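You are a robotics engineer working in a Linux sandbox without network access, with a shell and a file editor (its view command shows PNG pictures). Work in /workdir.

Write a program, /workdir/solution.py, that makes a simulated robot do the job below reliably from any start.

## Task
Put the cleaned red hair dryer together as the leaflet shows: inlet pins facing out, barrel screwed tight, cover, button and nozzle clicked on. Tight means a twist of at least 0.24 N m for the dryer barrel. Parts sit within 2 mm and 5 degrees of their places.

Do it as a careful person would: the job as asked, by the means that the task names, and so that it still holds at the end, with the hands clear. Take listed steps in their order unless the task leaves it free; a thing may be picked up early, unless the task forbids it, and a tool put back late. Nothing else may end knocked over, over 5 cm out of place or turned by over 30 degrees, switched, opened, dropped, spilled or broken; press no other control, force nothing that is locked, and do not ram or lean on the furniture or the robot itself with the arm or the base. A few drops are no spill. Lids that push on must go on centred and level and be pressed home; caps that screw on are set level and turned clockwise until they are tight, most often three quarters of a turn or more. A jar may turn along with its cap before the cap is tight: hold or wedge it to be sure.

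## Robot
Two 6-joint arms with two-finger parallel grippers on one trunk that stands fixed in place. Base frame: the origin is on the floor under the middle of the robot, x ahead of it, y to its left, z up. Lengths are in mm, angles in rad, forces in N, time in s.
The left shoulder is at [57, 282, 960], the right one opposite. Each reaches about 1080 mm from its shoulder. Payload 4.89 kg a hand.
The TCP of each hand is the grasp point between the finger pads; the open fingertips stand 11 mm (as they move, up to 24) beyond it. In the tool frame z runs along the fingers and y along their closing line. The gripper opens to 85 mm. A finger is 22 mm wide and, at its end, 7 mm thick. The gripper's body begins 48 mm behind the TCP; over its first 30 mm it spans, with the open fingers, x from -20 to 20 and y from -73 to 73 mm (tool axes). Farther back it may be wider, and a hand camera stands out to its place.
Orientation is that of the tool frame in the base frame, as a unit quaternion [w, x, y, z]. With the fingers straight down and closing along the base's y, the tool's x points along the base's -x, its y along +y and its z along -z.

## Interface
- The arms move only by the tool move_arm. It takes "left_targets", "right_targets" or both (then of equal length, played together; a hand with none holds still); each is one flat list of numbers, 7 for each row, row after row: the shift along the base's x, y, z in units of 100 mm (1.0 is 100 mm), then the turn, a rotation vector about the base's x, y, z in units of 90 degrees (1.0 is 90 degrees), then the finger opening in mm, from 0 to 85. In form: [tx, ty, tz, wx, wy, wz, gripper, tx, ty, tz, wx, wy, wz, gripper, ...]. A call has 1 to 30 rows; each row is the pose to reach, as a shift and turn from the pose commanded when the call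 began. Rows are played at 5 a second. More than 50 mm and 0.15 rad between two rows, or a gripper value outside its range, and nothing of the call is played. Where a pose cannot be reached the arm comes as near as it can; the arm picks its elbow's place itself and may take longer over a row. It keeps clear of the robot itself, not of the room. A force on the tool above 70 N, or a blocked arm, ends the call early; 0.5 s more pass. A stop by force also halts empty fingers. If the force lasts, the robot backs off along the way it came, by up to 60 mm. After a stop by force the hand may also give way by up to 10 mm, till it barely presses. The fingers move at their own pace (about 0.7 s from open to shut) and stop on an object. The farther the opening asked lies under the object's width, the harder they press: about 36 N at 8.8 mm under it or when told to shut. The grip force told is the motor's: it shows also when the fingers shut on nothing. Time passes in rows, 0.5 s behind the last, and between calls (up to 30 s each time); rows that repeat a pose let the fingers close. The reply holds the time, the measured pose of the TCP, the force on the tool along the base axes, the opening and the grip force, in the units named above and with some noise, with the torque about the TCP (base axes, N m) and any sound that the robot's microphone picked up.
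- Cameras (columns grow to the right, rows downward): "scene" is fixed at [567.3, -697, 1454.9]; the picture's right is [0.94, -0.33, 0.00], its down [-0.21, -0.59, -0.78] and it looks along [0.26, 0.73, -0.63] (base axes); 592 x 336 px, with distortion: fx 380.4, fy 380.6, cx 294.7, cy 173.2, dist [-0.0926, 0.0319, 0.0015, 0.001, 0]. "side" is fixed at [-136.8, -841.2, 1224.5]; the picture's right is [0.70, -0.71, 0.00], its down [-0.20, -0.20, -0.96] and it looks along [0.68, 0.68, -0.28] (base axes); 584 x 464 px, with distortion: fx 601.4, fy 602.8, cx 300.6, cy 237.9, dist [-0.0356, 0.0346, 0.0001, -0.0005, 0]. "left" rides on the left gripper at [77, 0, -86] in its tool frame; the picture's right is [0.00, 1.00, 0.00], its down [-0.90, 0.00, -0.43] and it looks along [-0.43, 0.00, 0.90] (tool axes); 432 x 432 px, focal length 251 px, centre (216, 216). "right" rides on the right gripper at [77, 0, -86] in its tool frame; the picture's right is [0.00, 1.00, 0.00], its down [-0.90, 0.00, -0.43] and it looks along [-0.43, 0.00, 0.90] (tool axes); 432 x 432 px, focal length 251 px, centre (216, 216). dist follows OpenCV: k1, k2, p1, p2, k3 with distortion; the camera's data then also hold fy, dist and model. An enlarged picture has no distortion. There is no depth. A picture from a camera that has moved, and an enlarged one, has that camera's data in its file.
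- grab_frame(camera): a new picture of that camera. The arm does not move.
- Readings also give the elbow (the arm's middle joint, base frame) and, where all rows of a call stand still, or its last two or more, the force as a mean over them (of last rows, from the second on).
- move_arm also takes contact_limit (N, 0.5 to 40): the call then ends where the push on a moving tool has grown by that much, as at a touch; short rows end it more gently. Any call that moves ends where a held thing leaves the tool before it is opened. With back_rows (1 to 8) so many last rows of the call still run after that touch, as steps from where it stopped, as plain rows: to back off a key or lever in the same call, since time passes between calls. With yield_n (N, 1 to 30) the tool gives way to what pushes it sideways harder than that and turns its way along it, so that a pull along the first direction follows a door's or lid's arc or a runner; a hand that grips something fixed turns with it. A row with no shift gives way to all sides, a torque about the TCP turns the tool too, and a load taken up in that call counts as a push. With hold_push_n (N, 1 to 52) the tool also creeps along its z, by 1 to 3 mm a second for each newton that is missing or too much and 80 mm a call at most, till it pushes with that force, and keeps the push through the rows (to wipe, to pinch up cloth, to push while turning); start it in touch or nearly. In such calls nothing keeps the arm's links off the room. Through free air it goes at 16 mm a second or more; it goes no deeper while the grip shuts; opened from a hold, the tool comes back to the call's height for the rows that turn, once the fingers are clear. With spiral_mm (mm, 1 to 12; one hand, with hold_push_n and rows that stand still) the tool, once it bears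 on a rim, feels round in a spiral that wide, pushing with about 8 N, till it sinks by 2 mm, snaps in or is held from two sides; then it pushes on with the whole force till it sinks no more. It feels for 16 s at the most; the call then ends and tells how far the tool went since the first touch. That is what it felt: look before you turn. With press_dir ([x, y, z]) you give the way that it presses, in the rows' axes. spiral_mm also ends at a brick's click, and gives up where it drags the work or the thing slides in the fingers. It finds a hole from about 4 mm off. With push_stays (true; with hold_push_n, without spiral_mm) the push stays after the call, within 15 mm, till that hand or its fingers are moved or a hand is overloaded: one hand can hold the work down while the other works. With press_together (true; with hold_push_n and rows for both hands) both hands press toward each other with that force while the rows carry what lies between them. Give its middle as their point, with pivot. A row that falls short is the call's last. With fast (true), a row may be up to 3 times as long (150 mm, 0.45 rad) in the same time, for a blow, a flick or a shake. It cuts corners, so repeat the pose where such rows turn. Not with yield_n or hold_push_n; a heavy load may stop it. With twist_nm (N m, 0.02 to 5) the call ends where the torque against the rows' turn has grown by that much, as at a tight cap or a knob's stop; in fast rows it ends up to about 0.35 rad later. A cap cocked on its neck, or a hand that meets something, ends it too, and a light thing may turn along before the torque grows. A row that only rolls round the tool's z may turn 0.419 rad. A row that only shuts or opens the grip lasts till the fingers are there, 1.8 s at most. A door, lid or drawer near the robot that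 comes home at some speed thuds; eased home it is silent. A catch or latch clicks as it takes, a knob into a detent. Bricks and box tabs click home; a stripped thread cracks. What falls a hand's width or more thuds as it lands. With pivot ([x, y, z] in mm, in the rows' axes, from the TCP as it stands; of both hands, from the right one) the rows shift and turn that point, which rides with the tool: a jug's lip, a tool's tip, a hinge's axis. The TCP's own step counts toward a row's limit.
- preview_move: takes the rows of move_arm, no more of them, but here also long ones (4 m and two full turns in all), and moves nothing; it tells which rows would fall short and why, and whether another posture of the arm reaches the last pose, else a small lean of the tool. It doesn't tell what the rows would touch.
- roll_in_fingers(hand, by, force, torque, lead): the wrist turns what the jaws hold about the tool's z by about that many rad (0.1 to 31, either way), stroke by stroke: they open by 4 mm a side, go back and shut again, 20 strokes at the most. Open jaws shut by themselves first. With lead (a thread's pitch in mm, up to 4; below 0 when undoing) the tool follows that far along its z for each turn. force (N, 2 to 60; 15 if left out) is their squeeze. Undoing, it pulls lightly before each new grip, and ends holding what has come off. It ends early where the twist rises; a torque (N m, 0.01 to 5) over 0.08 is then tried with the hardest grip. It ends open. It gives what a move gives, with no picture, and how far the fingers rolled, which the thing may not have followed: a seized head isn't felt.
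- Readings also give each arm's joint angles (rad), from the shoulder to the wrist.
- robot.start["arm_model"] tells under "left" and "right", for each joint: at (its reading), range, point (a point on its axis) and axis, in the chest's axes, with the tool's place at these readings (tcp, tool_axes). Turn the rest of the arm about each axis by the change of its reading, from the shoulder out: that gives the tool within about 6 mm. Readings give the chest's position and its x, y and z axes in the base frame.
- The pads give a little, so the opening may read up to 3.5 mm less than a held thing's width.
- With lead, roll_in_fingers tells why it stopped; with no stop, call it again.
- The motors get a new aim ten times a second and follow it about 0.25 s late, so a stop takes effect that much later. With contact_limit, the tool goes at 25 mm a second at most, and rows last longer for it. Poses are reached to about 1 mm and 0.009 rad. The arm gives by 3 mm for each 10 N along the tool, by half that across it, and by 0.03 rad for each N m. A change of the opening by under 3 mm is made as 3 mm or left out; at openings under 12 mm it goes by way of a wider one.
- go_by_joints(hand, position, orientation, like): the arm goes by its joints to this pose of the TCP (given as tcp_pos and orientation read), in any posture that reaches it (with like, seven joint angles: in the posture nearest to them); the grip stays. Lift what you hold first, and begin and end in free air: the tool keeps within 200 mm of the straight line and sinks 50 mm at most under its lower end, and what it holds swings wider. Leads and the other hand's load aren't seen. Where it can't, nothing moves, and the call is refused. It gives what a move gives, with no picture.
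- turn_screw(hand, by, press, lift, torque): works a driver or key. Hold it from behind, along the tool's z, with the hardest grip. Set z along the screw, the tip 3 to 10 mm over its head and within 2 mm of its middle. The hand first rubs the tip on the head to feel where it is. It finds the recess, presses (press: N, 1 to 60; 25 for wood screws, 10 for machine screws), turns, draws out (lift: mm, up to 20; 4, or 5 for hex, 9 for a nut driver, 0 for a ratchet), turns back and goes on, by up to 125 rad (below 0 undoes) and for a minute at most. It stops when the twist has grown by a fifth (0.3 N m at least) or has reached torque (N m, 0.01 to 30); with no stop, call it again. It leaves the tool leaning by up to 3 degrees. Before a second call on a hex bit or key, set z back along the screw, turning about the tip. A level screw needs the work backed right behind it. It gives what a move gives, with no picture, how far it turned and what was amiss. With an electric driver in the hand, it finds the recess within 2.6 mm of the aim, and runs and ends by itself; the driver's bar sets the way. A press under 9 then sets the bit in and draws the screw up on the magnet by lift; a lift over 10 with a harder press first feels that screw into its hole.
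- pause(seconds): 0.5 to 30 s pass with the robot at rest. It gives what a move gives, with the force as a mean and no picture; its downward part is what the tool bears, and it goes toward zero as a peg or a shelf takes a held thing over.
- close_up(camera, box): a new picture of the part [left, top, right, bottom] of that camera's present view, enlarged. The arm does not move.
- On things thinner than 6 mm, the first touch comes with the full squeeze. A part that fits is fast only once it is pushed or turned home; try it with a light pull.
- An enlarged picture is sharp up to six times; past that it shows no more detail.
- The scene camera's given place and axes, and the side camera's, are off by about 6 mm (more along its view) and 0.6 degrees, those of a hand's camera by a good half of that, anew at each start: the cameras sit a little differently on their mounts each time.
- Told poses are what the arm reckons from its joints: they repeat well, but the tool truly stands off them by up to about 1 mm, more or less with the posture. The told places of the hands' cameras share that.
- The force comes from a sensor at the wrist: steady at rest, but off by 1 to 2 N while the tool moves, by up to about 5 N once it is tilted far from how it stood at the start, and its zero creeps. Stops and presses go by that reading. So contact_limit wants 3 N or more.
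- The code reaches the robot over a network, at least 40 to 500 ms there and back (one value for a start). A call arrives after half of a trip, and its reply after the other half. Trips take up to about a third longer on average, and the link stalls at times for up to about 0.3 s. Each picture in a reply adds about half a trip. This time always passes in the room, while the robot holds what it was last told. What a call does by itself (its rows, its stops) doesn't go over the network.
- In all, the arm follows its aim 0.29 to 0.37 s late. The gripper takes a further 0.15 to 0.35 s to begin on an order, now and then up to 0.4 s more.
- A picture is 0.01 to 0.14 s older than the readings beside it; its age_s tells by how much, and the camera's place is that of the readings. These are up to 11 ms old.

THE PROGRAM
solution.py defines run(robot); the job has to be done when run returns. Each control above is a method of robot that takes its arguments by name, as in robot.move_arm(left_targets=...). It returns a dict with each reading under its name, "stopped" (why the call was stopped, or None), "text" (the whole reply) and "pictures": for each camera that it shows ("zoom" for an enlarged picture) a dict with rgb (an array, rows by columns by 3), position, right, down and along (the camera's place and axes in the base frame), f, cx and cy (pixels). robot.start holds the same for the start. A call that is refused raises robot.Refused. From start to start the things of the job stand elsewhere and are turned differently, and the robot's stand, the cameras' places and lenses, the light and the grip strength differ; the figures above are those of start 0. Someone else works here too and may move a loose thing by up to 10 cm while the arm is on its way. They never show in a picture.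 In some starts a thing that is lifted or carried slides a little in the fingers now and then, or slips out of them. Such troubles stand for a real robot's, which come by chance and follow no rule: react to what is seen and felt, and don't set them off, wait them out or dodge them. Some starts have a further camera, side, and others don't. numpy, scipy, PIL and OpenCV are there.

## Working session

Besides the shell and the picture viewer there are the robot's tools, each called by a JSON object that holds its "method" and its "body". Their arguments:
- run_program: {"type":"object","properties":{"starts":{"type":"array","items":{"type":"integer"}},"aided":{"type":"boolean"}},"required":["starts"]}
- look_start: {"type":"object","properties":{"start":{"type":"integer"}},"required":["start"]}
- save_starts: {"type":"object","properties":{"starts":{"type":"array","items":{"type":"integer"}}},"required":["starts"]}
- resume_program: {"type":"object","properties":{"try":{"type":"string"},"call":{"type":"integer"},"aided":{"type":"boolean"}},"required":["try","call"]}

Start 0 reads:
t: 0.0
left_tcp_pos: [549.0, 274.9, 1051.0]
left_orientation: [0.0, 0.0, 1.0, 0.0]
left_ft_force: [0.0, 0.0, 0.0]
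left_wrist_torque: [0.0, 0.0, 0.0]
left_width: 85.1
left_grip_force: 0.1
left_joint angles: [0.023, 0.026, 0.0, 1.782, 1.808, 1.571, 0.023]
left_elbow: [71.2, 413.2, 1385.1]
right_tcp_pos: [516.6, -218.3, 1096.3]
right_orientation: [0.001, 0.0, 1.0, 0.001]
right_ft_force: [0.0, 0.0, 0.0]
right_wrist_torque: [0.0, 0.0, 0.0]
right_width: 85.1
right_grip_force: 0.0
right_joint angles: [0.145, -0.021, 0.0, 1.71, 1.691, 1.569, 0.143]
right_elbow: [50.0, -414.0, 1385.2]
chest position: [-0.1, 0.1, 960.0]
chest axes: [[1.0, -0.0004, 0.0], [0.0004, 1.0, 0.0], [0.0, 0.0, 1.0]]
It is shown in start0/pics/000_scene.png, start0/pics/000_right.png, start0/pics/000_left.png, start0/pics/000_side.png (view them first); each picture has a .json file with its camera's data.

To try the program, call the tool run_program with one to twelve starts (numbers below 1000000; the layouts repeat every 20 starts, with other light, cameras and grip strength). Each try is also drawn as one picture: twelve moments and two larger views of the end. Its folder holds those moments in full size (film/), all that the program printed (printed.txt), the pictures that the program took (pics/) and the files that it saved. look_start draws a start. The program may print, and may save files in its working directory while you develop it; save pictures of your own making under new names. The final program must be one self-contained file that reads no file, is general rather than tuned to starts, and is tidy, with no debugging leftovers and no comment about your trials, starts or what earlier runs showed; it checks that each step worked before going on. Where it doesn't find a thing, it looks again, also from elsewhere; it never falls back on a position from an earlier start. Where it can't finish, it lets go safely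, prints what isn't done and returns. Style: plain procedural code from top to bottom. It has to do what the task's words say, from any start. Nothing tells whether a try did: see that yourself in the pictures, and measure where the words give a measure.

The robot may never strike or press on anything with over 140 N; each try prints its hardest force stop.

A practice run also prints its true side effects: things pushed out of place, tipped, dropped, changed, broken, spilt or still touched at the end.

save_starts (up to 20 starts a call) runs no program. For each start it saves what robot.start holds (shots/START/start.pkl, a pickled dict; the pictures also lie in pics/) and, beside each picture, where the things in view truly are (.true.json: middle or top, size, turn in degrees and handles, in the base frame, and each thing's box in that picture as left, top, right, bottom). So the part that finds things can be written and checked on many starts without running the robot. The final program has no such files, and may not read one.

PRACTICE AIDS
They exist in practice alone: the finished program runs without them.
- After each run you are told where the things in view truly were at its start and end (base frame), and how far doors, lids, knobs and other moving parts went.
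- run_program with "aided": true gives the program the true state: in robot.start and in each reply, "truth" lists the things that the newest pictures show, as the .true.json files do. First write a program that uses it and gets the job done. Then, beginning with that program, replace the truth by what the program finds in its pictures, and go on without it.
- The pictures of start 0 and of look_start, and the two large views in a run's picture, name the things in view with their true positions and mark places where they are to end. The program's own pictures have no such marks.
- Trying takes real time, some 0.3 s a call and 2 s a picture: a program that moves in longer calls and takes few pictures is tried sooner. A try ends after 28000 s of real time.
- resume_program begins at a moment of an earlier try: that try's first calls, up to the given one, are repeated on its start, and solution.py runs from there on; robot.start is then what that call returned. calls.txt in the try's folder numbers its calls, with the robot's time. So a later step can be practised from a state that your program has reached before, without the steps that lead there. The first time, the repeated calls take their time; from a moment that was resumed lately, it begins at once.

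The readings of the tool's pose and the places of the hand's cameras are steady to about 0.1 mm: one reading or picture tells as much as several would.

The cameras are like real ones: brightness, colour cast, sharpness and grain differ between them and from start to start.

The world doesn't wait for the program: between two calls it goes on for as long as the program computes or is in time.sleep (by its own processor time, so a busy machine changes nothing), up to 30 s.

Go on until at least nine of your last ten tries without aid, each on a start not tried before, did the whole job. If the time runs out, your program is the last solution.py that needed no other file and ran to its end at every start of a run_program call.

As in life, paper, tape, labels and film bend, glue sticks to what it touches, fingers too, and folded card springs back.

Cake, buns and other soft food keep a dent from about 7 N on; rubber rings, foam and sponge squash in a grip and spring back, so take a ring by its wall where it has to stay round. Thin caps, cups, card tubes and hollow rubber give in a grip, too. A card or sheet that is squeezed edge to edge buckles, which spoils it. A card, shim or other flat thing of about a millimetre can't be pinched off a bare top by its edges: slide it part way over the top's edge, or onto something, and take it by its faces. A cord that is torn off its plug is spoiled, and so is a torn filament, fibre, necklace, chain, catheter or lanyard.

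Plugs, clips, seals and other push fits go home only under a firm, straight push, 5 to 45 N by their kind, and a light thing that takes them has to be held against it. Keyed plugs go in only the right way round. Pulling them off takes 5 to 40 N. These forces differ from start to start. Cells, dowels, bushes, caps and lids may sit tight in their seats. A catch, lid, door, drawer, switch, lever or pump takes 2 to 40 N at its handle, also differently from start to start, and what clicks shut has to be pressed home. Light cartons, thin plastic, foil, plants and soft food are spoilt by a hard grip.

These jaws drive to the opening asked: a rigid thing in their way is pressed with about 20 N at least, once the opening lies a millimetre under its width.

```bash
cd /workdir; ls -laR . | head -50; cat start0/pics/*.json; nproc; free -g; python3 -c "import cv2, scipy, numpy; print(cv2.__version__, scipy.__version__, numpy.__version__)"; pip list 2>/dev/null
```

```text
.:
total 16
drwxr-xr-x  4 agent agent 4096 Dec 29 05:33 .
drwxr-xr-x 22 root  root  4096 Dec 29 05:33 ..
drwxr-xr-x  2 agent agent 4096 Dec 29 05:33 pics
drwxr-xr-x  3 agent agent 4096 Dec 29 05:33 start0

./pics:
total 8
drwxr-xr-x 2 agent agent 4096 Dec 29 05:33 .
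drwxr-xr-x 4 agent agent 4096 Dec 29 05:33 ..

./start0:
total 12
drwxr-xr-x 3 agent agent 4096 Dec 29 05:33 .
drwxr-xr-x 4 agent agent 4096 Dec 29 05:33 ..
drwxr-xr-x 2 agent agent 4096 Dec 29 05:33 pics

./start0/pics:
total 1228
drwxr-xr-x 2 agent agent   4096 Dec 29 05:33 .
drwxr-xr-x 3 agent agent   4096 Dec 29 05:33 ..
-rw-r--r-- 1 agent agent    192 Jan  1  1970 000_left.json
-rw-r--r-- 1 agent agent 260916 Jan  1  1970 000_left.png
-rw-r--r-- 1 agent agent    195 Jan  1  1970 000_right.json
-rw-r--r-- 1 agent agent 259881 Jan  1  1970 000_right.png
-rw-r--r-- 1 agent agent    273 Jan  1  1970 000_scene.json
-rw-r--r-- 1 agent agent 286611 Jan  1  1970 000_scene.png
-rw-r--r-- 1 agent agent    277 Jan  1  1970 000_side.json
-rw-r--r-- 1 agent agent 420232 Jan  1  1970 000_side.png
{"position": [471.6, 273.6, 1136.7], "right": [0.0007, 1.0, 0.0002], "down": [0.903, -0.0007, 0.4297], "along": [0.4297, -0.0001, -0.903], "f": 251.0, "cx": 216.0, "cy": 216.0, "age_s": 0.096}{"position": [438.7, -218.7, 1181.9], "right": [-0.0006, 1.0, 0.0021], "down": [0.9026, -0.0005, 0.4305], "along": [0.4305, 0.0021, -0.9026], "f": 251.0, "cx": 216.0, "cy": 216.0, "age_s": 0.093}{"position": [567.3, -697.0, 1454.9], "right": [0.9443, -0.329, 0.0], "down": [-0.2071, -0.5946, -0.7769], "along": [0.2556, 0.7337, -0.6296], "f": 380.4, "cx": 294.7, "cy": 173.2, "fy": 380.6, "dist": [-0.0926, 0.0319, 0.0015, 0.001, 0], "model": "radial", "age_s": 0.099}{"position": [-136.8, -841.2, 1224.5], "right": [0.7048, -0.7094, 0.0], "down": [-0.1969, -0.1956, -0.9607], "along": [0.6815, 0.6771, -0.2775], "f": 601.4, "cx": 300.6, "cy": 237.9, "fy": 602.8, "dist": [-0.0356, 0.0346, 0.0001, -0.0005, 0], "model": "radial", "age_s": 0.099}2
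               total        used        free      shared  buff/cache   available
Mem:               3           0           3           0           0           3
Swap:              0           0           0
4.12.0 1.16.1 2.3.5
```

View /workdir/start0/pics/000_scene.png

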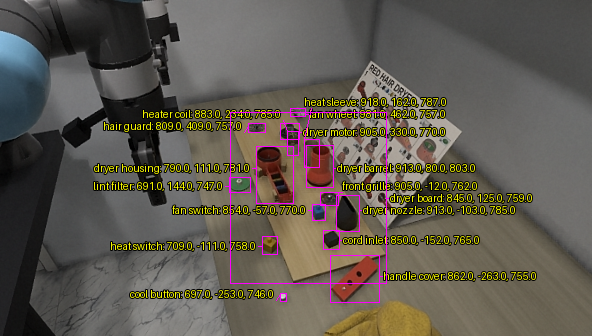

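View /workdir/start0/pics/000_right.png

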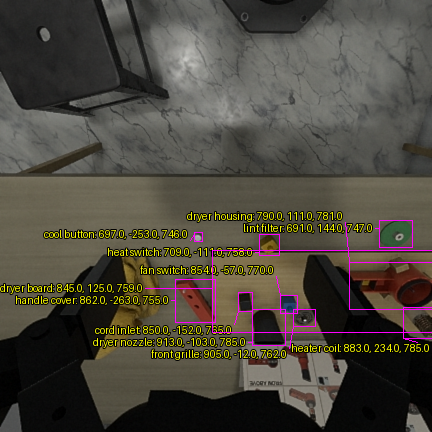

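View /workdir/start0/pics/000_left.png

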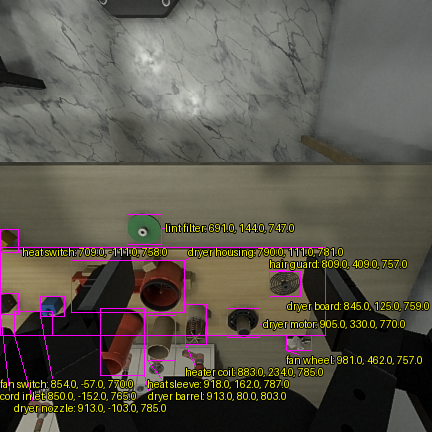

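View /workdir/start0/pics/000_side.png

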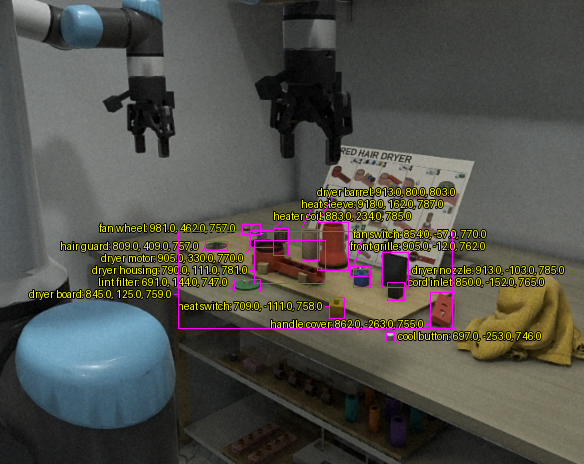

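{"method": "save_starts", "body": {"starts": [0,1,2,3,4,5,6,7,8,9,10,11,12,13,14,15,16,17,18,19]}}

```text
shots/0: start.pkl, pics/000_scene.true.json, pics/000_right.true.json, pics/000_left.true.json, pics/000_side.true.json
shots/1: start.pkl, pics/000_scene.true.json, pics/000_right.true.json, pics/000_left.true.json, pics/000_side.true.json
shots/2: start.pkl, pics/000_scene.true.json, pics/000_right.true.json, pics/000_left.true.json, pics/000_side.true.json
shots/3: start.pkl, pics/000_scene.true.json, pics/000_right.true.json, pics/000_left.true.json, pics/000_side.true.json
shots/4: start.pkl, pics/000_scene.true.json, pics/000_right.true.json, pics/000_left.true.json, pics/000_side.true.json
shots/5: start.pkl, pics/000_scene.true.json, pics/000_right.true.json, pics/000_left.true.json, pics/000_side.true.json
shots/6: start.pkl, pics/000_scene.true.json, pics/000_right.true.json, pics/000_left.true.json, pics/000_side.true.json
shots/7: start.pkl, pics/000_scene.true.json, pics/000_right.true.json, pics/000_left.true.json, pics/000_side.true.json
shots/8: start.pkl, pics/000_scene.true.json, pics/000_right.true.json, pics/000_left.true.json, pics/000_side.true.json
shots/9: start.pkl, pics/000_scene.true.json, pics/000_right.true.json, pics/000_left.true.json, pics/000_side.true.json
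shots/10: start.pkl, pics/000_scene.true.json, pics/000_right.true.json, pics/000_left.true.json, pics/000_side.true.json
shots/11: start.pkl, pics/000_scene.true.json, pics/000_right.true.json, pics/000_left.true.json, pics/000_side.true.json
shots/12: start.pkl, pics/000_scene.true.json, pics/000_right.true.json, pics/000_left.true.json, pics/000_side.true.json
shots/13: start.pkl, pics/000_scene.true.json, pics/000_right.true.json, pics/000_left.true.json, pics/000_side.true.json
shots/14: start.pkl, pics/000_scene.true.json, pics/000_right.true.json, pics/000_left.true.json, pics/000_side.true.json
shots/15: start.pkl, pics/000_scene.true.json, pics/000_right.true.json, pics/000_left.true.json, pics/000_side.true.json
shots/16: start.pkl, pics/000_scene.true.json, pics/000_right.true.json, pics/000_left.true.json, pics/000_side.true.json
shots/17: start.pkl, pics/000_scene.true.json, pics/000_right.true.json, pics/000_left.true.json, pics/000_side.true.json
shots/18: start.pkl, pics/000_scene.true.json, pics/000_right.true.json, pics/000_left.true.json, pics/000_side.true.json
shots/19: start.pkl, pics/000_scene.true.json, pics/000_right.true.json, pics/000_left.true.json, pics/000_side.true.json
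```

```bash
cd /workdir; ls -R shots/0; cat shots/0/pics/*scene*.true.json | python3 -m json.tool --compact; python3 -c "
import pickle
d=pickle.load(open('shots/0/start.pkl','rb'))
for k,v in d.items():
    if k!='pictures': print(k,v)
"
```

```text
shots/0:
pics
start.pkl

shots/0/pics:
000_left.json
000_left.png
000_left.true.json
000_right.json
000_right.png
000_right.true.json
000_scene.json
000_scene.png
000_scene.true.json
000_side.json
000_side.png
000_side.true.json
{"time_s":0.0,"things":[{"name":"lint filter","centre":[691.0,144.0,747.0],"size":[61.0,61.0,15.0],"yaw":92.0,"tilt":0,"foot_top_z":[740.0,755.0],"box":[229,177,250,192]},{"name":"hair guard","centre":[809.0,409.0,757.0],"size":[61.0,61.0,11.0],"yaw":178.0,"tilt":0,"foot_top_z":[752.0,763.0],"box":[248,123,265,132]},{"name":"fan wheel","centre":[981.0,462.0,757.0],"size":[57.0,57.0,20.0],"yaw":-42.0,"tilt":15,"foot_top_z":[737.0,777.0],"box":[290,108,305,116]},{"name":"dryer motor","centre":[905.0,330.0,770.0],"size":[67.0,67.0,37.0],"yaw":-90.0,"tilt":0,"foot_top_z":[752.0,789.0],"box":[280,123,299,139]},{"name":"heater coil","centre":[883.0,234.0,785.0],"size":[38.0,38.0,66.0],"yaw":-38.0,"tilt":0,"foot_top_z":[752.0,818.0],"box":[287,131,298,155]},{"name":"heat sleeve","centre":[918.0,162.0,787.0],"size":[44.0,44.0,70.0],"yaw":-173.0,"tilt":0,"foot_top_z":[752.0,822.0],"box":[304,139,319,167]},{"name":"front grille","centre":[905.0,-12.0,762.0],"size":[49.0,49.0,20.0],"yaw":-90.0,"tilt":0,"foot_top_z":[752.0,772.0],"box":[320,192,338,205]},{"name":"heat switch","centre":[709.0,-111.0,758.0],"size":[24.0,28.0,37.0],"yaw":39.0,"tilt":0,"foot_top_z":[740.0,777.0],"box":[262,236,277,254]},{"name":"fan switch","centre":[854.0,-57.0,770.0],"size":[24.0,28.0,37.0],"yaw":0.0,"tilt":0,"foot_top_z":[752.0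,789.0],"box":[312,204,325,220]},{"name":"cord inlet","centre":[850.0,-152.0,765.0],"size":[26.0,28.0,26.0],"yaw":100.0,"tilt":0,"foot_top_z":[752.0,778.0],"box":[323,230,339,249]},{"name":"dryer barrel","centre":[913.0,80.0,803.0],"size":[74.0,74.0,102.0],"yaw":-90.0,"tilt":0,"foot_top_z":[752.0,854.0],"box":[306,145,333,187]},{"name":"dryer nozzle","centre":[913.0,-103.0,785.0],"size":[66.0,56.0,66.0],"yaw":-90.0,"tilt":0,"foot_top_z":[752.0,818.0],"box":[336,195,359,231]},{"name":"handle cover","centre":[862.0,-263.0,755.0],"size":[124.0,36.0,19.0],"yaw":26.0,"tilt":21,"foot_top_z":[740.0,771.0],"box":[330,255,379,302]},{"name":"cool button","centre":[697.0,-253.0,746.0],"size":[14.0,14.0,12.0],"yaw":98.0,"tilt":0,"foot_top_z":[740.0,752.0],"box":[280,293,286,301]},{"name":"dryer housing","centre":[790.0,111.0,781.0],"size":[201.0,74.0,58.0],"yaw":-90.0,"tilt":0,"foot_top_z":[752.0,810.0],"box":[256,146,293,203]},{"name":"dryer board","centre":[845.0,125.0,759.0],"size":[700.0,230.0,38.0],"yaw":-90.0,"tilt":0,"foot_top_z":[740.0,778.0],"box":[230,112,386,283]}]}
stopped None
text t: 0.0
left_tcp_pos: [549.0, 274.9, 1051.0]
left_orientation: [0.0, 0.0, 1.0, 0.0]
left_ft_force: [0.0, 0.0, 0.0]
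left_wrist_torque: [0.0, 0.0, 0.0]
left_width: 85.1
left_grip_force: 0.1
left_joint angles: [0.023, 0.026, 0.0, 1.782, 1.808, 1.571, 0.023]
left_elbow: [71.2, 413.2, 1385.1]
right_tcp_pos: [516.6, -218.3, 1096.3]
right_orientation: [0.001, 0.0, 1.0, 0.001]
right_ft_force: [0.0, 0.0, 0.0]
right_wrist_torque: [0.0, 0.0, 0.0]
right_width: 85.1
right_grip_force: 0.0
right_joint angles: [0.145, -0.021, 0.0, 1.71, 1.691, 1.569, 0.143]
right_elbow: [50.0, -414.0, 1385.2]
chest position: [-0.1, 0.1, 960.0]
chest axes: [[1.0, -0.0004, 0.0], [0.0004, 1.0, 0.0], [0.0, 0.0, 1.0]]
t 0.0
left_tcp_pos [549.0, 274.9, 1051.0]
left_orientation [0.0, 0.0, 1.0, 0.0]
left_ft_force [0.0, 0.0, 0.0]
left_wrist_torque [0.0, 0.0, 0.0]
left_width 85.1
left_grip_force 0.1
left_joint angles [0.023, 0.026, 0.0, 1.782, 1.808, 1.571, 0.023]
left_elbow [71.2, 413.2, 1385.1]
right_tcp_pos [516.6, -218.3, 1096.3]
right_orientation [0.001, 0.0, 1.0, 0.001]
right_ft_force [0.0, 0.0, 0.0]
right_wrist_torque [0.0, 0.0, 0.0]
right_width 85.1
right_grip_force 0.0
right_joint angles [0.145, -0.021, 0.0, 1.71, 1.691, 1.569, 0.143]
right_elbow [50.0, -414.0, 1385.2]
chest position [-0.1, 0.1, 960.0]
chest axes [[1.0, -0.0004, 0.0], [0.0004, 1.0, 0.0], [0.0, 0.0, 1.0]]
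arm_model {'left': {'at': [0.02217, 0.02548, 0.0, 1.78163, 1.80781, 1.57027, 0.02217], 'range': [[-2.96706, 2.96706], [-1.65806, 1.95477], [0.0, 0.0], [0.03491, 2.86234], [-1.15192, 4.76475], [-2.96706, 2.96706], [-3.05433, 3.05433]], 'point': [[60.0, 420.0, 0.0], [57.0, 282.0, 0.0], [57.0, 282.0, 0.0], [70.7, 412.8, 424.9], [451.7, 404.3, 333.1], [448.9, 277.4, 333.1], [548.9, 275.1, 233.1]], 'axis': [[0.0, 0.0, -1.0], [0.0221, 0.9998, 0.0], [0.0, 0.0, 0.0], [0.0221, 0.9998, 0.0], [-0.0221, -0.9998, 0.0], [0.9998, -0.0221, 0.0006], [-0.0006, 0.0005, 1.0]], 'slides': [False, False, False, False, False, False, False], 'tcp': [549.0, 275.0, 91.1], 'tool_axes': [[-1.0, 0.0, -0.0006], [0.0, 1.0, -0.0005], [0.0006, -0.0005, -1.0]]}, 'right': {'at': [0.14416, -0.02025, 0.0, 1.71077, 1.6921, 1.56975, 0.14312], 'range': [[-2.96706, 2.96706], [-1.65806, 1.95477], [0.0, 0.0], [0.03491, 2.86234], [-1.15192, 4.76475], [-2.96706, 2.96706], [-3.05433, 3.05433]], 'point': [[60.0, -420.0, 0.0], [40.2, -283.4, 0.0], [40.2, -283.4, 0.0], [50.5, -414.3, 424.9], [435.7, -358.4, 378.1], [417.4, -232.7, 378.1], [516.5, -218.2, 278.2]], 'axis': [[0.0, 0.0, 1.0], [-0.1437, 0.9896, 0.0], [0.0, 0.0, 0.0], [-0.1437, 0.9896, 0.0], [0.1437, -0.9896, 0.0], [-0.9896, -0.1437, -0.0016], [0.0014, 0.0013, -1.0]], 'slides': [False, False, False, False, False, False, False], 'tcp': [516.7, -218.0, 136.2], 'tool_axes': [[-1.0, -0.0011, -0.0014], [-0.0011, 1.0, 0.0013], [0.0014, 0.0013, -1.0]]}}
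```

```bash
cd /workdir; cat > solution.py <<'E'
import numpy as np
from PIL import Image
def run(robot):
    r=robot.close_up(camera='scene',box=[320,50,470,200])
    print(r.keys(), {k:(v['rgb'].shape, v['f']) for k,v in r['pictures'].items()})
    r=robot.close_up(camera='side',box=[310,135,480,290])
    r=robot.close_up(camera='side',box=[330,160,400,220])
    r=robot.close_up(camera='side',box=[400,160,480,230])
    r=robot.close_up(camera='side',box=[240,215,340,300])
    r=robot.close_up(camera='scene',box=[240,135,310,215])
    r=robot.close_up(camera='left',box=[60,240,200,330])
    print(r['text'])
    print(robot.start.get('truth'))
E
python3 - <<'E'
import json,glob
for s in range(20):
    T={}
    for f in glob.glob(f'shots/{s}/pics/*.true.json'):
        for t in json.load(open(f))['things']: T[t['name']]=t
    print('==',s)
    for n,t in T.items(): print('  ',n,t['centre'],t['size'],t['yaw'],t['tilt'],t['foot_top_z'], {k:v for k,v in t.items() if k not in ('name','centre','size','yaw','tilt','foot_top_z','box')} or '')
E
```

```text
== 0
   lint filter [691.0, 144.0, 747.0] [61.0, 61.0, 15.0] 92.0 0 [740.0, 755.0] 
   hair guard [809.0, 409.0, 757.0] [61.0, 61.0, 11.0] 178.0 0 [752.0, 763.0] 
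   fan wheel [981.0, 462.0, 757.0] [57.0, 57.0, 20.0] -42.0 15 [737.0, 777.0] 
   dryer motor [905.0, 330.0, 770.0] [67.0, 67.0, 37.0] -90.0 0 [752.0, 789.0] 
   heater coil [883.0, 234.0, 785.0] [38.0, 38.0, 66.0] -38.0 0 [752.0, 818.0] 
   heat sleeve [918.0, 162.0, 787.0] [44.0, 44.0, 70.0] -173.0 0 [752.0, 822.0] 
   front grille [905.0, -12.0, 762.0] [49.0, 49.0, 20.0] -90.0 0 [752.0, 772.0] 
   heat switch [709.0, -111.0, 758.0] [24.0, 28.0, 37.0] 39.0 0 [740.0, 777.0] 
   fan switch [854.0, -57.0, 770.0] [24.0, 28.0, 37.0] 0.0 0 [752.0, 789.0] 
   cord inlet [850.0, -152.0, 765.0] [26.0, 28.0, 26.0] 100.0 0 [752.0, 778.0] 
   dryer barrel [913.0, 80.0, 803.0] [74.0, 74.0, 102.0] -90.0 0 [752.0, 854.0] 
   dryer nozzle [913.0, -103.0, 785.0] [66.0, 56.0, 66.0] -90.0 0 [752.0, 818.0] 
   handle cover [862.0, -263.0, 755.0] [124.0, 36.0, 19.0] 26.0 21 [740.0, 771.0] 
   cool button [697.0, -253.0, 746.0] [14.0, 14.0, 12.0] 98.0 0 [740.0, 752.0] 
   dryer housing [790.0, 111.0, 781.0] [201.0, 74.0, 58.0] -90.0 0 [752.0, 810.0] 
   dryer board [845.0, 125.0, 759.0] [700.0, 230.0, 38.0] -90.0 0 [740.0, 778.0] 
== 1
   lint filter [812.0, 268.0, 759.0] [61.0, 61.0, 15.0] 89.0 0 [752.0, 767.0] 
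   hair guard [767.0, 409.0, 757.0] [61.0, 61.0, 11.0] -106.0 0 [752.0, 763.0] 
   fan wheel [967.0, 421.0, 760.0] [57.0, 57.0, 20.0] 154.0 23 [736.0, 784.0] 
   dryer motor [905.0, 280.0, 770.0] [67.0, 67.0, 37.0] -90.0 0 [752.0, 789.0] 
   heater coil [884.0, 199.0, 785.0] [38.0, 38.0, 66.0] 149.0 0 [752.0, 818.0] 
   heat sleeve [909.0, 107.0, 787.0] [44.0, 44.0, 70.0] -11.0 0 [752.0, 822.0] 
   front grille [945.0, -69.0, 762.0] [49.0, 49.0, 20.0] 158.0 0 [752.0, 772.0] 
   heat switch [857.0, -306.0, 758.0] [24.0, 28.0, 37.0] 151.0 0 [740.0, 777.0] 
   fan switch [685.0, -138.0, 758.0] [24.0, 28.0, 37.0] 64.0 0 [740.0, 777.0] 
   cord inlet [946.0, -240.0, 765.0] [26.0, 28.0, 26.0] -1.0 0 [752.0, 778.0] 
   dryer barrel [913.0, 30.0, 803.0] [74.0, 74.0, 102.0] -90.0 0 [752.0, 854.0] 
   dryer nozzle [913.0, -153.0, 785.0] [66.0, 56.0, 66.0] -90.0 0 [752.0, 818.0] 
   handle cover [814.0, -139.0, 761.0] [124.0, 36.0, 19.0] -77.0 0 [752.0, 771.0] 
   cool button [840.0, -226.0, 758.0] [14.0, 14.0, 12.0] -48.0 0 [752.0, 764.0] 
   dryer housing [790.0, 61.0, 781.0] [201.0, 74.0, 58.0] -90.0 0 [752.0, 810.0] 
   dryer board [845.0, 75.0, 759.0] [700.0, 230.0, 38.0] -90.0 0 [740.0, 778.0] 
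== 2
   lint filter [723.0, 174.0, 757.0] [61.0, 61.0, 15.0] -115.0 21 [736.0, 779.0] 
   hair guard [810.0, 318.0, 757.0] [61.0, 61.0, 11.0] 2.0 0 [752.0, 763.0] 
   fan wheel [873.0, 395.0, 757.0] [57.0, 57.0, 20.0] -84.0 15 [739.0, 775.0] 
   dryer motor [909.0, 243.0, 770.0] [67.0, 67.0, 37.0] 100.0 0 [752.0, 789.0] 
   heater coil [857.0, 156.0, 785.0] [38.0, 38.0, 66.0] -175.0 0 [752.0, 818.0] 
   heat sleeve [881.0, 77.0, 787.0] [44.0, 44.0, 70.0] -176.0 0 [752.0, 822.0] 
   front grille [905.0, -112.0, 762.0] [49.0, 49.0, 20.0] -90.0 0 [752.0, 772.0] 
   heat switch [760.0, -150.0, 770.0] [24.0, 28.0, 37.0] -90.0 0 [752.0, 789.0] 
   fan switch [697.0, -180.0, 758.0] [24.0, 28.0, 37.0] -3.0 0 [740.0, 777.0] 
   cord inlet [721.0, -354.0, 753.0] [26.0, 28.0, 26.0] 126.0 0 [740.0, 766.0] 
   dryer barrel [913.0, -20.0, 803.0] [74.0, 74.0, 102.0] -90.0 0 [752.0, 854.0] 
   dryer nozzle [846.0, -376.0, 773.0] [66.0, 56.0, 66.0] 80.0 0 [740.0, 806.0] 
   handle cover [825.0, -220.0, 761.0] [124.0, 36.0, 19.0] -90.0 0 [752.0, 771.0] 
   cool button [938.0, -315.0, 758.0] [14.0, 14.0, 12.0] 18.0 0 [752.0, 764.0] Traceback (most recent call last):
  File "<stdin>", line 7, in <module>
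KeyError: 'size'
```

{"method": "run_program", "body": {"starts": [0], "aided": true}}

```text
start 0: the program ran to its end; ended at 5 s after 7 calls; force stops 0; side effects: none; picture: runs/002_start0/film.png
truly, at the start (base frame, mm): lint filter middle [691.0, 144.0, 747.0], turned 92.0 degrees; hair guard middle [809.0, 409.0, 757.0], turned 178.0 degrees; fan wheel middle [981.0, 462.0, 757.0], turned -42.0 degrees; dryer motor middle [905.0, 330.0, 770.0], turned -90.0 degrees; heater coil middle [883.0, 234.0, 785.0], turned -38.0 degrees; heat sleeve middle [918.0, 162.0, 787.0], turned -173.0 degrees; front grille middle [905.0, -12.0, 762.0], turned -90.0 degrees; heat switch middle [709.0, -111.0, 758.0], turned 39.0 degrees; fan switch middle [854.0, -57.0, 770.0], turned 0.0 degrees; cord inlet middle [850.0, -152.0, 765.0], turned 100.0 degrees; dryer barrel middle [913.0, 80.0, 803.0], turned -90.0 degrees; dryer nozzle middle [913.0, -103.0, 785.0], turned -90.0 degrees; handle cover middle [862.0, -263.0, 755.0], turned 26.0 degrees; cool button middle [697.0, -253.0, 746.0], turned 98.0 degrees; dryer housing middle [790.0, 111.0, 781.0], turned -90.0 degrees; dryer board middle [845.0, 125.0, 759.0], turned -90.0 degrees
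truly, at the end (base frame, mm): lint filter middle [691.0, 144.0, 747.0], turned 92.0 degrees; hair guard middle [809.0, 409.0, 757.0], turned 178.0 degrees; fan wheel middle [981.0, 462.0, 757.0], turned -42.0 degrees; dryer motor middle [905.0, 330.0, 770.0], turned -90.0 degrees; heater coil middle [883.0, 234.0, 785.0], turned -38.0 degrees; heat sleeve middle [918.0, 162.0, 787.0], turned -173.0 degrees; front grille middle [905.0, -12.0, 762.0], turned -90.0 degrees; heat switch middle [709.0, -111.0, 758.0], turned 39.0 degrees; fan switch middle [854.0, -57.0, 770.0], turned 0.0 degrees; cord inlet middle [850.0, -152.0, 765.0], turned 100.0 degrees; dryer barrel middle [913.0, 80.0, 803.0], turned -90.0 degrees; dryer nozzle middle [913.0, -103.0, 785.0], turned -90.0 degrees; handle cover middle [862.0, -263.0, 755.0], turned 26.0 degrees; cool button middle [697.0, -253.0, 746.0], turned 98.0 degrees; dryer housing middle [790.0, 111.0, 781.0], turned -90.0 degrees; dryer board middle [845.0, 125.0, 759.0], turned -90.0 degrees
dict_keys(['stopped', 'text', '2.17 times; it has an f, cx and cy of its own', 'truth', 'pictures']) {'zoom': ((335, 592, 3), 826.9)}
3.09 times; it has an f, cx and cy of its own
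[{'name': 'lint filter', 'centre': [691.0, 144.0, 747.0], 'size': [61.0, 61.0, 15.0], 'yaw': 92.0, 'tilt': 0, 'foot_top_z': [740.0, 755.0]}, {'name': 'hair guard', 'centre': [809.0, 409.0, 757.0], 'size': [61.0, 61.0, 11.0], 'yaw': 178.0, 'tilt': 0, 'foot_top_z': [752.0, 763.0]}, {'name': 'fan wheel', 'centre': [981.0, 462.0, 757.0], 'size': [57.0, 57.0, 20.0], 'yaw': -42.0, 'tilt': 15, 'foot_top_z': [737.0, 777.0]}, {'name': 'dryer motor', 'centre': [905.0, 330.0, 770.0], 'size': [67.0, 67.0, 37.0], 'yaw': -90.0, 'tilt': 0, 'foot_top_z': [752.0, 789.0]}, {'name': 'heater coil', 'centre': [883.0, 234.0, 785.0], 'size': [38.0, 38.0, 66.0], 'yaw': -38.0, 'tilt': 0, 'foot_top_z': [752.0, 818.0]}, {'name': 'heat sleeve', 'centre': [918.0, 162.0, 787.0], 'size': [44.0, 44.0, 70.0], 'yaw': -173.0, 'tilt': 0, 'foot_top_z': [752.0, 822.0]}, {'name': 'front grille', 'centre': [905.0, -12.0, 762.0], 'size': [49.0, 49.0, 20.0], 'yaw': -90.0, 'tilt': 0, 'foot_top_z': [752.0, 772.0]}, {'name': 'heat switch', 'centre': [709.0, -111.0, 758.0], 'size': [24.0, 28.0, 37.0], 'yaw': 39.0, 'tilt': 0, 'foot_top_z': [740.0, 777.0]}, {'name': 'fan switch', 'centre': [854.0, -57.0, 770.0], 'size': [24.0, 28.0, 37.0], 'yaw': 0.0, 'tilt': 0, 'foot_top_z': [752.0, 789.0]}, {'name': 'cord inlet', 'centre': [850.0, -152.0, 765.0], 'size': [26.0, 28.0, 26.0], 'yaw': 100.0, 'tilt': 0, 'foot_top_z': [752.0, 778.0]}, {'name': 'dryer barrel', 'centre': [913.0, 80.0, 803.0], 'size': [74.0, 74.0, 102.0], 'yaw': -90.0, 'tilt': 0, 'foot_top_z': [752.0, 854.0]}, {'name': 'dryer nozzle', 'centre': [913.0, -103.0, 785.0], 'size': [66.0, 56.0, 66.0], 'yaw': -90.0, 'tilt': 0, 'foot_top_z': [752.0, 818.0]}, {'name': 'handle cover', 'centre': [862.0, -263.0, 755.0], 'size': [124.0, 36.0, 19.0], 'yaw': 26.0, 'tilt':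 21, 'foot_top_z': [740.0, 771.0]}, {'name': 'cool button', 'centre': [697.0, -253.0, 746.0], 'size': [14.0, 14.0, 12.0], 'yaw': 98.0, 'tilt': 0, 'foot_top_z': [740.0, 752.0]}, {'name': 'dryer housing', 'centre': [790.0, 111.0, 781.0], 'size': [201.0, 74.0, 58.0], 'yaw': -90.0, 'tilt': 0, 'foot_top_z': [752.0, 810.0]}, {'name': 'dryer board', 'centre': [845.0, 125.0, 759.0], 'size': [700.0, 230.0, 38.0], 'yaw': -90.0, 'tilt': 0, 'foot_top_z': [740.0, 778.0]}]
```

```bash
cd /workdir; ls -R runs/002_start0; cat runs/002_start0/calls.txt
```

```text
runs/002_start0:
calls.txt
film
film.png
pics
printed.txt
solution.py

runs/002_start0/film:
00_0s.png
01_0s.png
02_0s.png
03_0s.png
04_0s.png
05_0s.png
06_5s.png
07_5s.png
08_5s.png
09_5s.png
10_5s.png
11_5s.png

runs/002_start0/pics:
000_left.json
000_left.png
000_right.json
000_right.png
000_scene.json
000_scene.png
000_side.json
000_side.png
001_zoom.json
001_zoom.png
002_zoom.json
002_zoom.png
003_zoom.json
003_zoom.png
004_zoom.json
004_zoom.png
005_zoom.json
005_zoom.png
006_zoom.json
006_zoom.png
007_zoom.json
007_zoom.png
1 0.3 s close_up
2 0.9 s close_up
3 1.6 s close_up
4 2.3 s close_up
5 2.9 s close_up
6 3.5 s close_up
7 4.2 s close_up
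```

View /workdir/runs/002_start0/pics/002_zoom.png

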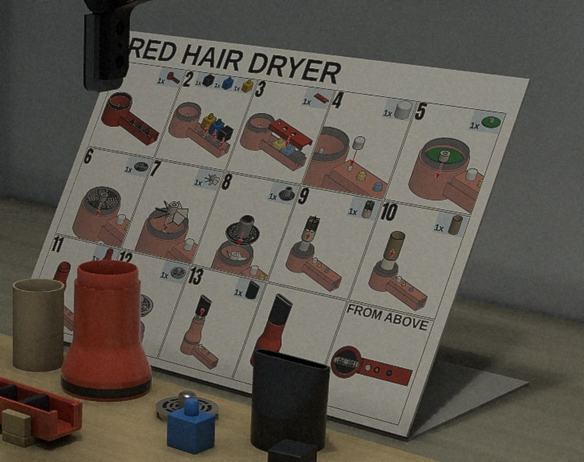

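View /workdir/runs/002_start0/pics/005_zoom.png

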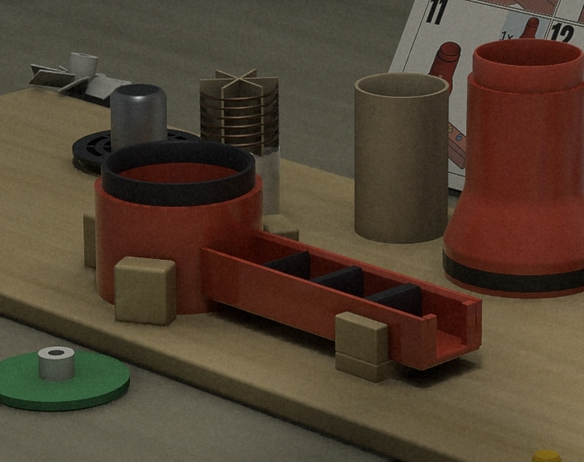

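View /workdir/runs/002_start0/film.png

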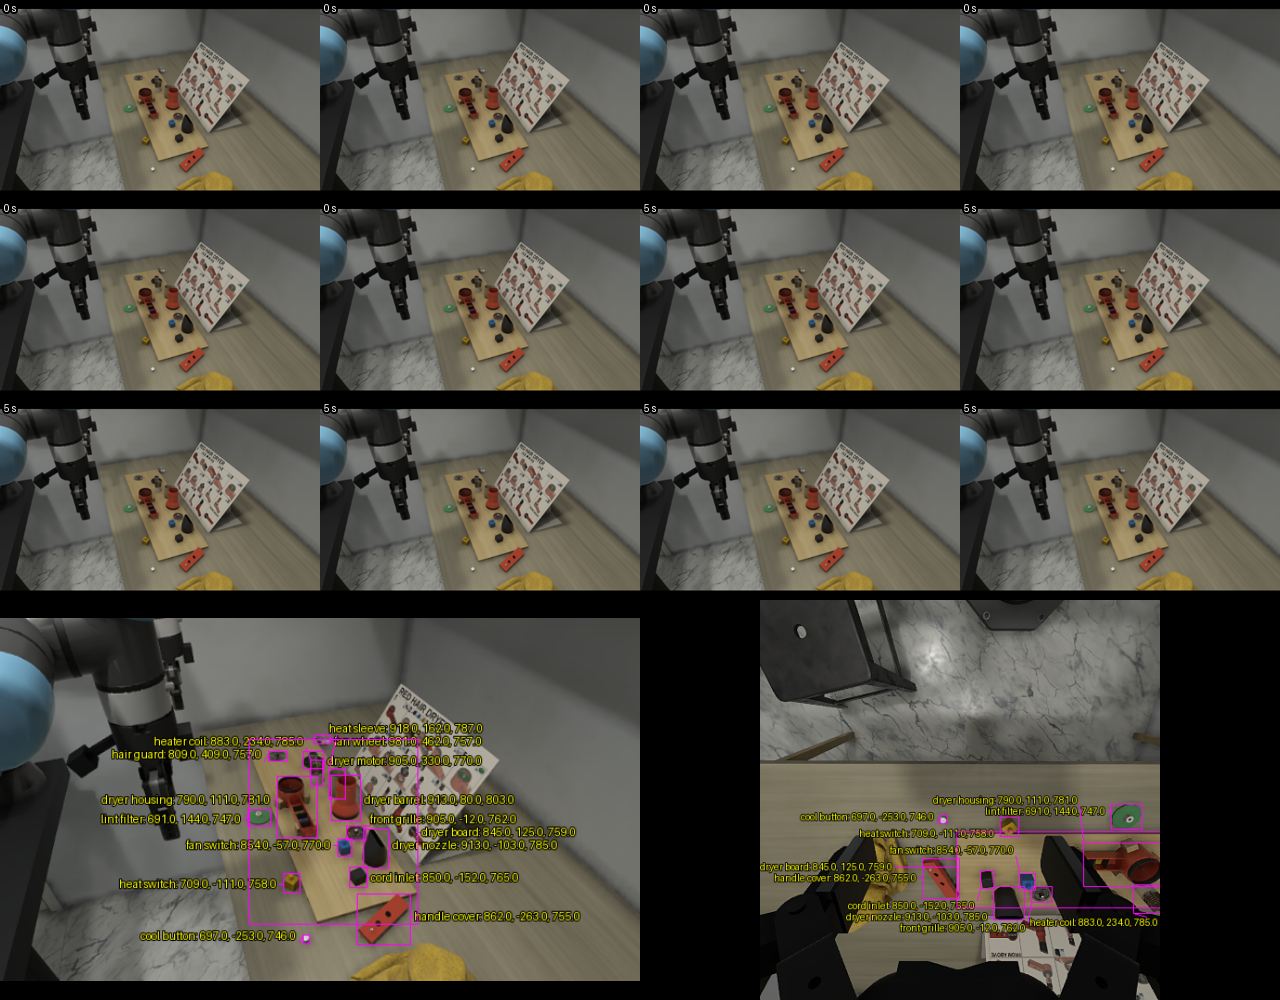

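```bash
cd /workdir; python3 - <<'E'
import json,glob
import collections
D=collections.defaultdict(list)
for s in range(20):
    T={}
    for f in glob.glob(f'shots/{s}/pics/*.true.json'):
        for t in json.load(open(f))['things']: T[t['name']]=t
    for n,t in T.items():
        if 'size' not in t: print(s,t); continue
        D[n].append((s,t))
for n,l in D.items():
    print(n,l[0][1]['size'], set(tuple(t['size']) for s,t in l))
    print('   ',' | '.join(f"{s}:{t['centre'][0]:.0f},{t['centre'][1]:.0f},{t['centre'][2]:.0f} y{t['yaw']:.0f}"+(f" T{t['tilt']}" if t['tilt'] else '') for s,t in l))
E
```

```text
2 {'name': 'yellow t-shirt', 'centre': [853.0, -535.0, 775.0], 'corners': [[863.0, -648.0, 750.0], [961.0, -594.0, 744.0], [875.0, -445.0, 752.0], [744.0, -466.0, 743.0]], 'top_z': 869.0, 'own_corners': [[773.0, -529.0, 742.0], [852.0, -510.0, 741.0], [870.0, -634.0, 741.0], [793.0, -462.0, 743.0]], 'lies_open': 0.18, 'neck': [946.0, -587.0, 742.0]}
4 {'name': 'yellow t-shirt', 'centre': [853.0, -485.0, 775.0], 'corners': [[863.0, -598.0, 750.0], [961.0, -544.0, 744.0], [875.0, -395.0, 752.0], [744.0, -416.0, 743.0]], 'top_z': 869.0, 'own_corners': [[773.0, -479.0, 742.0], [852.0, -460.0, 741.0], [870.0, -584.0, 741.0], [793.0, -412.0, 743.0]], 'lies_open': 0.18, 'neck': [946.0, -537.0, 742.0]}
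7 {'name': 'yellow t-shirt', 'centre': [853.0, -535.0, 775.0], 'corners': [[863.0, -648.0, 750.0], [961.0, -594.0, 744.0], [875.0, -445.0, 752.0], [744.0, -466.0, 743.0]], 'top_z': 869.0, 'own_corners': [[773.0, -529.0, 742.0], [852.0, -510.0, 741.0], [870.0, -634.0, 741.0], [793.0, -462.0, 743.0]], 'lies_open': 0.18, 'neck': [946.0, -587.0, 742.0]}
13 {'name': 'yellow t-shirt', 'centre': [853.0, -535.0, 775.0], 'corners': [[863.0, -648.0, 750.0], [961.0, -594.0, 744.0], [875.0, -445.0, 752.0], [744.0, -466.0, 743.0]], 'top_z': 869.0, 'own_corners': [[773.0, -529.0, 742.0], [852.0, -510.0, 741.0], [870.0, -634.0, 741.0], [793.0, -462.0, 743.0]], 'lies_open': 0.18, 'neck': [946.0, -587.0, 742.0]}
15 {'name': 'yellow t-shirt', 'centre': [853.0, -535.0, 775.0], 'corners': [[863.0, -648.0, 750.0], [961.0, -594.0, 744.0], [875.0, -445.0, 752.0], [744.0, -466.0, 743.0]], 'top_z': 869.0, 'own_corners': [[773.0, -529.0, 742.0], [852.0, -510.0, 741.0], [870.0, -634.0, 741.0], [793.0, -462.0, 743.0]], 'lies_open': 0.18, 'neck': [946.0, -587.0, 742.0]}
17 {'name': 'yellow t-shirt', 'centre': [853.0, -485.0, 775.0], 'corners': [[863.0, -598.0, 750.0], [961.0, -544.0, 744.0], [875.0, -395.0, 752.0], [744.0, -416.0, 743.0]], 'top_z': 869.0, 'own_corners': [[773.0, -479.0, 742.0], [852.0, -460.0, 741.0], [870.0, -584.0, 741.0], [793.0, -412.0, 743.0]], 'lies_open': 0.18, 'neck': [946.0, -537.0, 742.0]}
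lint filter [61.0, 61.0, 15.0] {(61.0, 61.0, 15.0)}
    0:691,144,747 y92 | 1:812,268,759 y89 | 2:723,174,757 y-115 T21 | 3:749,198,759 y-93 | 4:692,190,747 y-1 | 5:801,284,759 y156 | 6:743,197,759 y0 | 7:696,181,747 y-76 | 8:700,162,747 y11 | 9:790,195,759 y-90 | 10:805,267,759 y-132 | 11:792,270,759 y136 | 12:742,296,759 y-24 | 13:723,181,757 y24 T21 | 14:740,308,759 y35 | 15:774,210,759 y-170 | 16:741,289,759 y-105 | 17:797,282,759 y178 | 18:698,188,747 y102 | 19:716,261,755 y135 T17
hair guard [61.0, 61.0, 11.0] {(61.0, 61.0, 11.0)}
    0:809,409,757 y178 | 1:767,409,757 y-106 | 2:810,318,757 y2 | 3:786,370,757 y105 | 4:785,382,757 y28 | 5:811,437,754 y-99 T17 | 6:773,320,757 y-150 | 7:801,315,757 y28 | 8:772,456,757 y153 | 9:798,364,757 y94 | 10:781,422,757 y-90 | 11:811,413,757 y157 | 12:767,400,757 y-178 | 13:779,276,757 y161 | 14:784,528,745 y-23 | 15:783,354,757 y-5 | 16:807,492,753 y-3 T15 | 17:817,385,757 y59 | 18:805,480,756 y-7 T21 | 19:834,343,757 y36
fan wheel [57.0, 57.0, 20.0] {(57.0, 57.0, 20.0)}
    0:981,462,757 y-42 T15 | 1:967,421,760 y154 T23 | 2:873,395,757 y-84 T15 | 3:881,365,762 y5 | 4:966,381,761 y69 T25 | 5:932,440,758 y101 T18 | 6:965,388,758 y-142 T18 | 7:897,424,750 y100 | 8:899,457,762 y80 | 9:961,405,750 y-119 | 10:971,490,757 y-50 T16 | 11:979,492,756 y-9 T14 | 12:875,436,762 y-157 | 13:940,355,762 y159 | 14:934,509,750 y36 | 15:868,404,750 y-156 | 16:878,415,762 y-84 | 17:979,369,757 y-26 T16 | 18:961,475,761 y67 T24 | 19:988,404,756 y-88 T13
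dryer motor [67.0, 67.0, 37.0] {(67.0, 67.0, 37.0)}
    0:905,330,770 y-90 | 1:905,280,770 y-90 | 2:909,243,770 y100 | 3:883,227,770 y89 | 4:820,214,770 y-2 | 5:905,280,770 y-90 | 6:905,230,770 y-90 | 7:929,251,770 y17 | 8:945,300,770 y-168 | 9:905,230,770 y-90 | 10:905,330,770 y-90 | 11:905,330,770 y-90 | 12:932,296,770 y-20 | 13:905,220,770 y4 | 14:928,383,770 y31 | 15:888,234,770 y-93 | 16:905,330,770 y-90 | 17:891,278,770 y-79 | 18:944,309,770 y171 | 19:938,286,770 y26
heater coil [38.0, 38.0, 66.0] {(38.0, 38.0, 66.0)}
    0:883,234,785 y-38 | 1:884,199,785 y149 | 2:857,156,785 y-175 | 3:843,152,785 y71 | 4:924,234,785 y-74 | 5:856,209,785 y88 | 6:955,133,785 y-170 | 7:945,140,785 y-173 | 8:864,237,785 y-161 | 9:953,101,785 y-1 | 10:947,211,785 y149 | 11:923,254,785 y38 | 12:830,311,785 y-144 | 13:869,139,785 y-56 | 14:894,280,785 y113 | 15:913,145,785 y-90 | 16:949,174,785 y9 | 17:913,195,785 y-90 | 18:874,232,785 y-81 | 19:913,195,785 y-90
heat sleeve [44.0, 44.0, 70.0] {(44.0, 44.0, 70.0)}
    0:918,162,787 y-173 | 1:909,107,787 y-11 | 2:881,77,787 y-176 | 3:902,96,787 y-90 | 4:939,153,787 y-163 | 5:913,122,787 y-90 | 6:913,72,787 y-90 | 7:913,72,787 y-90 | 8:885,161,787 y160 | 9:880,65,787 y153 | 10:689,128,775 y-55 | 11:920,183,787 y-59 | 12:685,95,775 y-158 | 13:913,72,787 y-90 | 14:927,162,787 y-17 | 15:913,72,787 y-90 | 16:878,164,787 y-113 | 17:902,114,787 y-155 | 18:913,172,787 y-90 | 19:698,-28,775 y94
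front grille [49.0, 49.0, 20.0] {(49.0, 49.0, 20.0)}
    0:905,-12,762 y-90 | 1:945,-69,762 y158 | 2:905,-112,762 y-90 | 3:905,-112,762 y-90 | 4:937,-64,762 y-52 | 5:905,-62,762 y-90 | 6:905,-112,762 y-90 | 7:899,-103,762 y-36 | 8:929,-37,762 y106 | 9:905,-112,762 y-90 | 10:905,-12,762 y-90 | 11:905,-12,762 y-90 | 12:906,-33,762 y-164 | 13:905,-112,762 y-90 | 14:905,-12,762 y-90 | 15:905,-112,762 y-90 | 16:905,-12,762 y-90 | 17:917,-62,762 y-87 | 18:817,-38,762 y-78 | 19:905,-62,762 y-90
heat switch [24.0, 28.0, 37.0] {(24.0, 28.0, 37.0)}
    0:709,-111,758 y39 | 1:857,-306,758 y151 | 2:760,-150,770 y-90 | 3:888,-174,770 y160 | 4:784,-101,770 y-179 | 5:944,-125,770 y117 | 6:735,-171,770 y-117 | 7:705,-199,758 y64 | 8:914,-271,758 y-23 | 9:1007,-250,758 y65 | 10:823,-94,770 y11 | 11:667,-79,758 y-139 | 12:670,-121,758 y-149 | 13:813,-189,770 y-97 | 14:872,-257,758 y154 | 15:1001,-163,754 y109 T90 | 16:983,-147,758 y-78 | 17:875,-139,770 y31 | 18:978,-105,758 y-92 | 19:706,-92,758 y-23
fan switch [24.0, 28.0, 37.0] {(24.0, 28.0, 37.0)}
    0:854,-57,770 y0 | 1:685,-138,758 y64 | 2:697,-180,758 y-3 | 3:812,-204,770 y-76 | 4:854,-322,758 y-3 | 5:910,-328,758 y-112 | 6:987,-308,752 y128 T90 | 7:908,-348,758 y-52 | 8:857,-102,770 y32 | 9:951,-244,770 y-76 | 10:841,-45,770 y-159 | 11:684,-136,758 y114 | 12:976,-252,758 y-82 | 13:988,-249,758 y152 | 14:685,-91,758 y75 | 15:866,-376,758 y-179 | 16:826,-83,770 y73 | 17:689,-131,758 y59 | 18:695,-67,758 y-119 | 19:999,-223,752 y10 T90
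cord inlet [26.0, 28.0, 26.0] {(26.0, 28.0, 26.0)}
    0:850,-152,765 y100 | 1:946,-240,765 y-1 | 2:721,-354,753 y126 | 3:811,-351,753 y-76 | 4:933,-248,765 y-14 | 5:893,-295,753 y161 T90 | 6:688,-307,753 y-9 | 7:667,-260,753 y174 | 8:833,-165,765 y136 | 9:774,-310,765 y-55 | 10:891,-136,765 y-145 | 11:788,-249,754 y-38 T90 | 12:694,-239,753 y82 | 13:906,-322,765 y180 | 14:761,-249,753 y43 | 15:701,-296,753 y-119 | 16:819,-175,765 y148 | 17:945,-209,765 y-57 | 18:829,-148,765 y143 | 19:748,-305,753 y26
dryer barrel [74.0, 74.0, 102.0] {(74.0, 74.0, 102.0)}
    0:913,80,803 y-90 | 1:913,30,803 y-90 | 2:913,-20,803 y-90 | 3:913,-20,803 y-90 | 4:913,30,803 y-90 | 5:898,37,784 y-2 T98 | 6:913,-20,803 y-90 | 7:907,-5,784 y177 T98 | 8:913,80,803 y-90 | 9:913,-20,803 y-90 | 10:892,87,784 y-164 T98 | 11:687,224,777 y21 T90 | 12:882,64,784 y-121 T98 | 13:913,-20,803 y-90 | 14:688,91,777 y45 T90 | 15:886,-34,784 y-85 T98 | 16:913,80,803 y-90 | 17:913,30,803 y-90 | 18:890,69,784 y98 T98 | 19:652,57,772 y-179 T98
dryer nozzle [66.0, 56.0, 66.0] {(66.0, 56.0, 66.0)}
    0:913,-103,785 y-90 | 1:913,-153,785 y-90 | 2:846,-376,773 y80 | 3:1035,-282,762 y-78 T120 | 4:819,-164,785 y-170 | 5:999,-200,773 y-103 | 6:809,-371,773 y-120 | 7:980,-318,779 y81 T15 | 8:689,-139,773 y-95 | 9:864,-372,773 y2 | 10:824,-278,773 y-131 | 11:984,-148,779 y-98 T16 | 12:1002,-185,773 y-163 | 13:988,-332,773 y-129 | 14:977,-219,779 y103 T15 | 15:697,-228,773 y72 | 16:833,-264,773 y23 | 17:953,-305,773 y49 | 18:913,-103,785 y-90 | 19:682,-167,773 y129
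handle cover [124.0, 36.0, 19.0] {(124.0, 36.0, 19.0)}
    0:862,-263,755 y26 T21 | 1:814,-139,761 y-77 | 2:825,-220,761 y-90 | 3:681,-241,749 y-112 | 4:662,-92,749 y81 | 5:666,-178,749 y-47 | 6:825,-220,761 y-90 | 7:825,-220,761 y-90 | 8:842,-262,757 y-68 T7 | 9:664,-185,749 y157 | 10:912,-271,757 y-80 T6 | 11:778,-100,761 y174 | 12:810,-269,757 y-82 T6 | 13:778,-373,755 y137 T21 | 14:792,-43,761 y-162 | 15:991,-272,749 y-96 | 16:690,-87,749 y-70 | 17:819,-118,761 y82 | 18:892,-256,755 y151 T21 | 19:825,-170,761 y-90
cool button [14.0, 14.0, 12.0] {(14.0, 14.0, 12.0)}
    0:697,-253,746 y98 | 1:840,-226,758 y-48 | 2:938,-315,758 y18 | 3:868,-278,758 y138 | 4:774,-314,747 y-146 T88 | 5:818,-308,746 y-49 | 6:915,-240,758 y-72 | 7:797,-370,747 y-15 T90 | 8:926,-132,758 y-156 | 9:720,-273,746 y33 | 10:935,-130,758 y14 | 11:877,-163,758 y87 | 12:864,-192,758 y156 | 13:766,-243,758 y5 | 14:828,-194,758 y-178 | 15:854,-228,758 y-15 | 16:882,-157,758 y-12 | 17:744,-288,746 y-86 | 18:641,-206,746 y37 | 19:804,-311,746 y24
dryer housing [201.0, 74.0, 58.0] {(201.0, 74.0, 58.0)}
    0:790,111,781 y-90 | 1:790,61,781 y-90 | 2:790,11,781 y-90 | 3:790,11,781 y-90 | 4:790,61,781 y-90 | 5:790,61,781 y-90 | 6:790,11,781 y-90 | 7:790,11,781 y-90 | 8:790,111,781 y-90 | 9:790,11,781 y-90 | 10:790,111,781 y-90 | 11:790,111,781 y-90 | 12:790,111,781 y-90 | 13:790,11,781 y-90 | 14:790,111,781 y-90 | 15:790,11,781 y-90 | 17:790,61,781 y-90 | 18:790,111,781 y-90 | 19:790,61,781 y-90
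dryer board [700.0, 230.0, 38.0] {(700.0, 230.0, 38.0)}
    0:845,125,759 y-90 | 1:845,75,759 y-90 | 3:845,25,759 y-90 | 5:845,75,759 y-90 | 6:845,25,759 y-90 | 8:845,125,759 y-90 | 9:845,25,759 y-90 | 12:845,125,759 y-90 | 18:845,125,759 y-90 | 19:845,75,759 y-90
```

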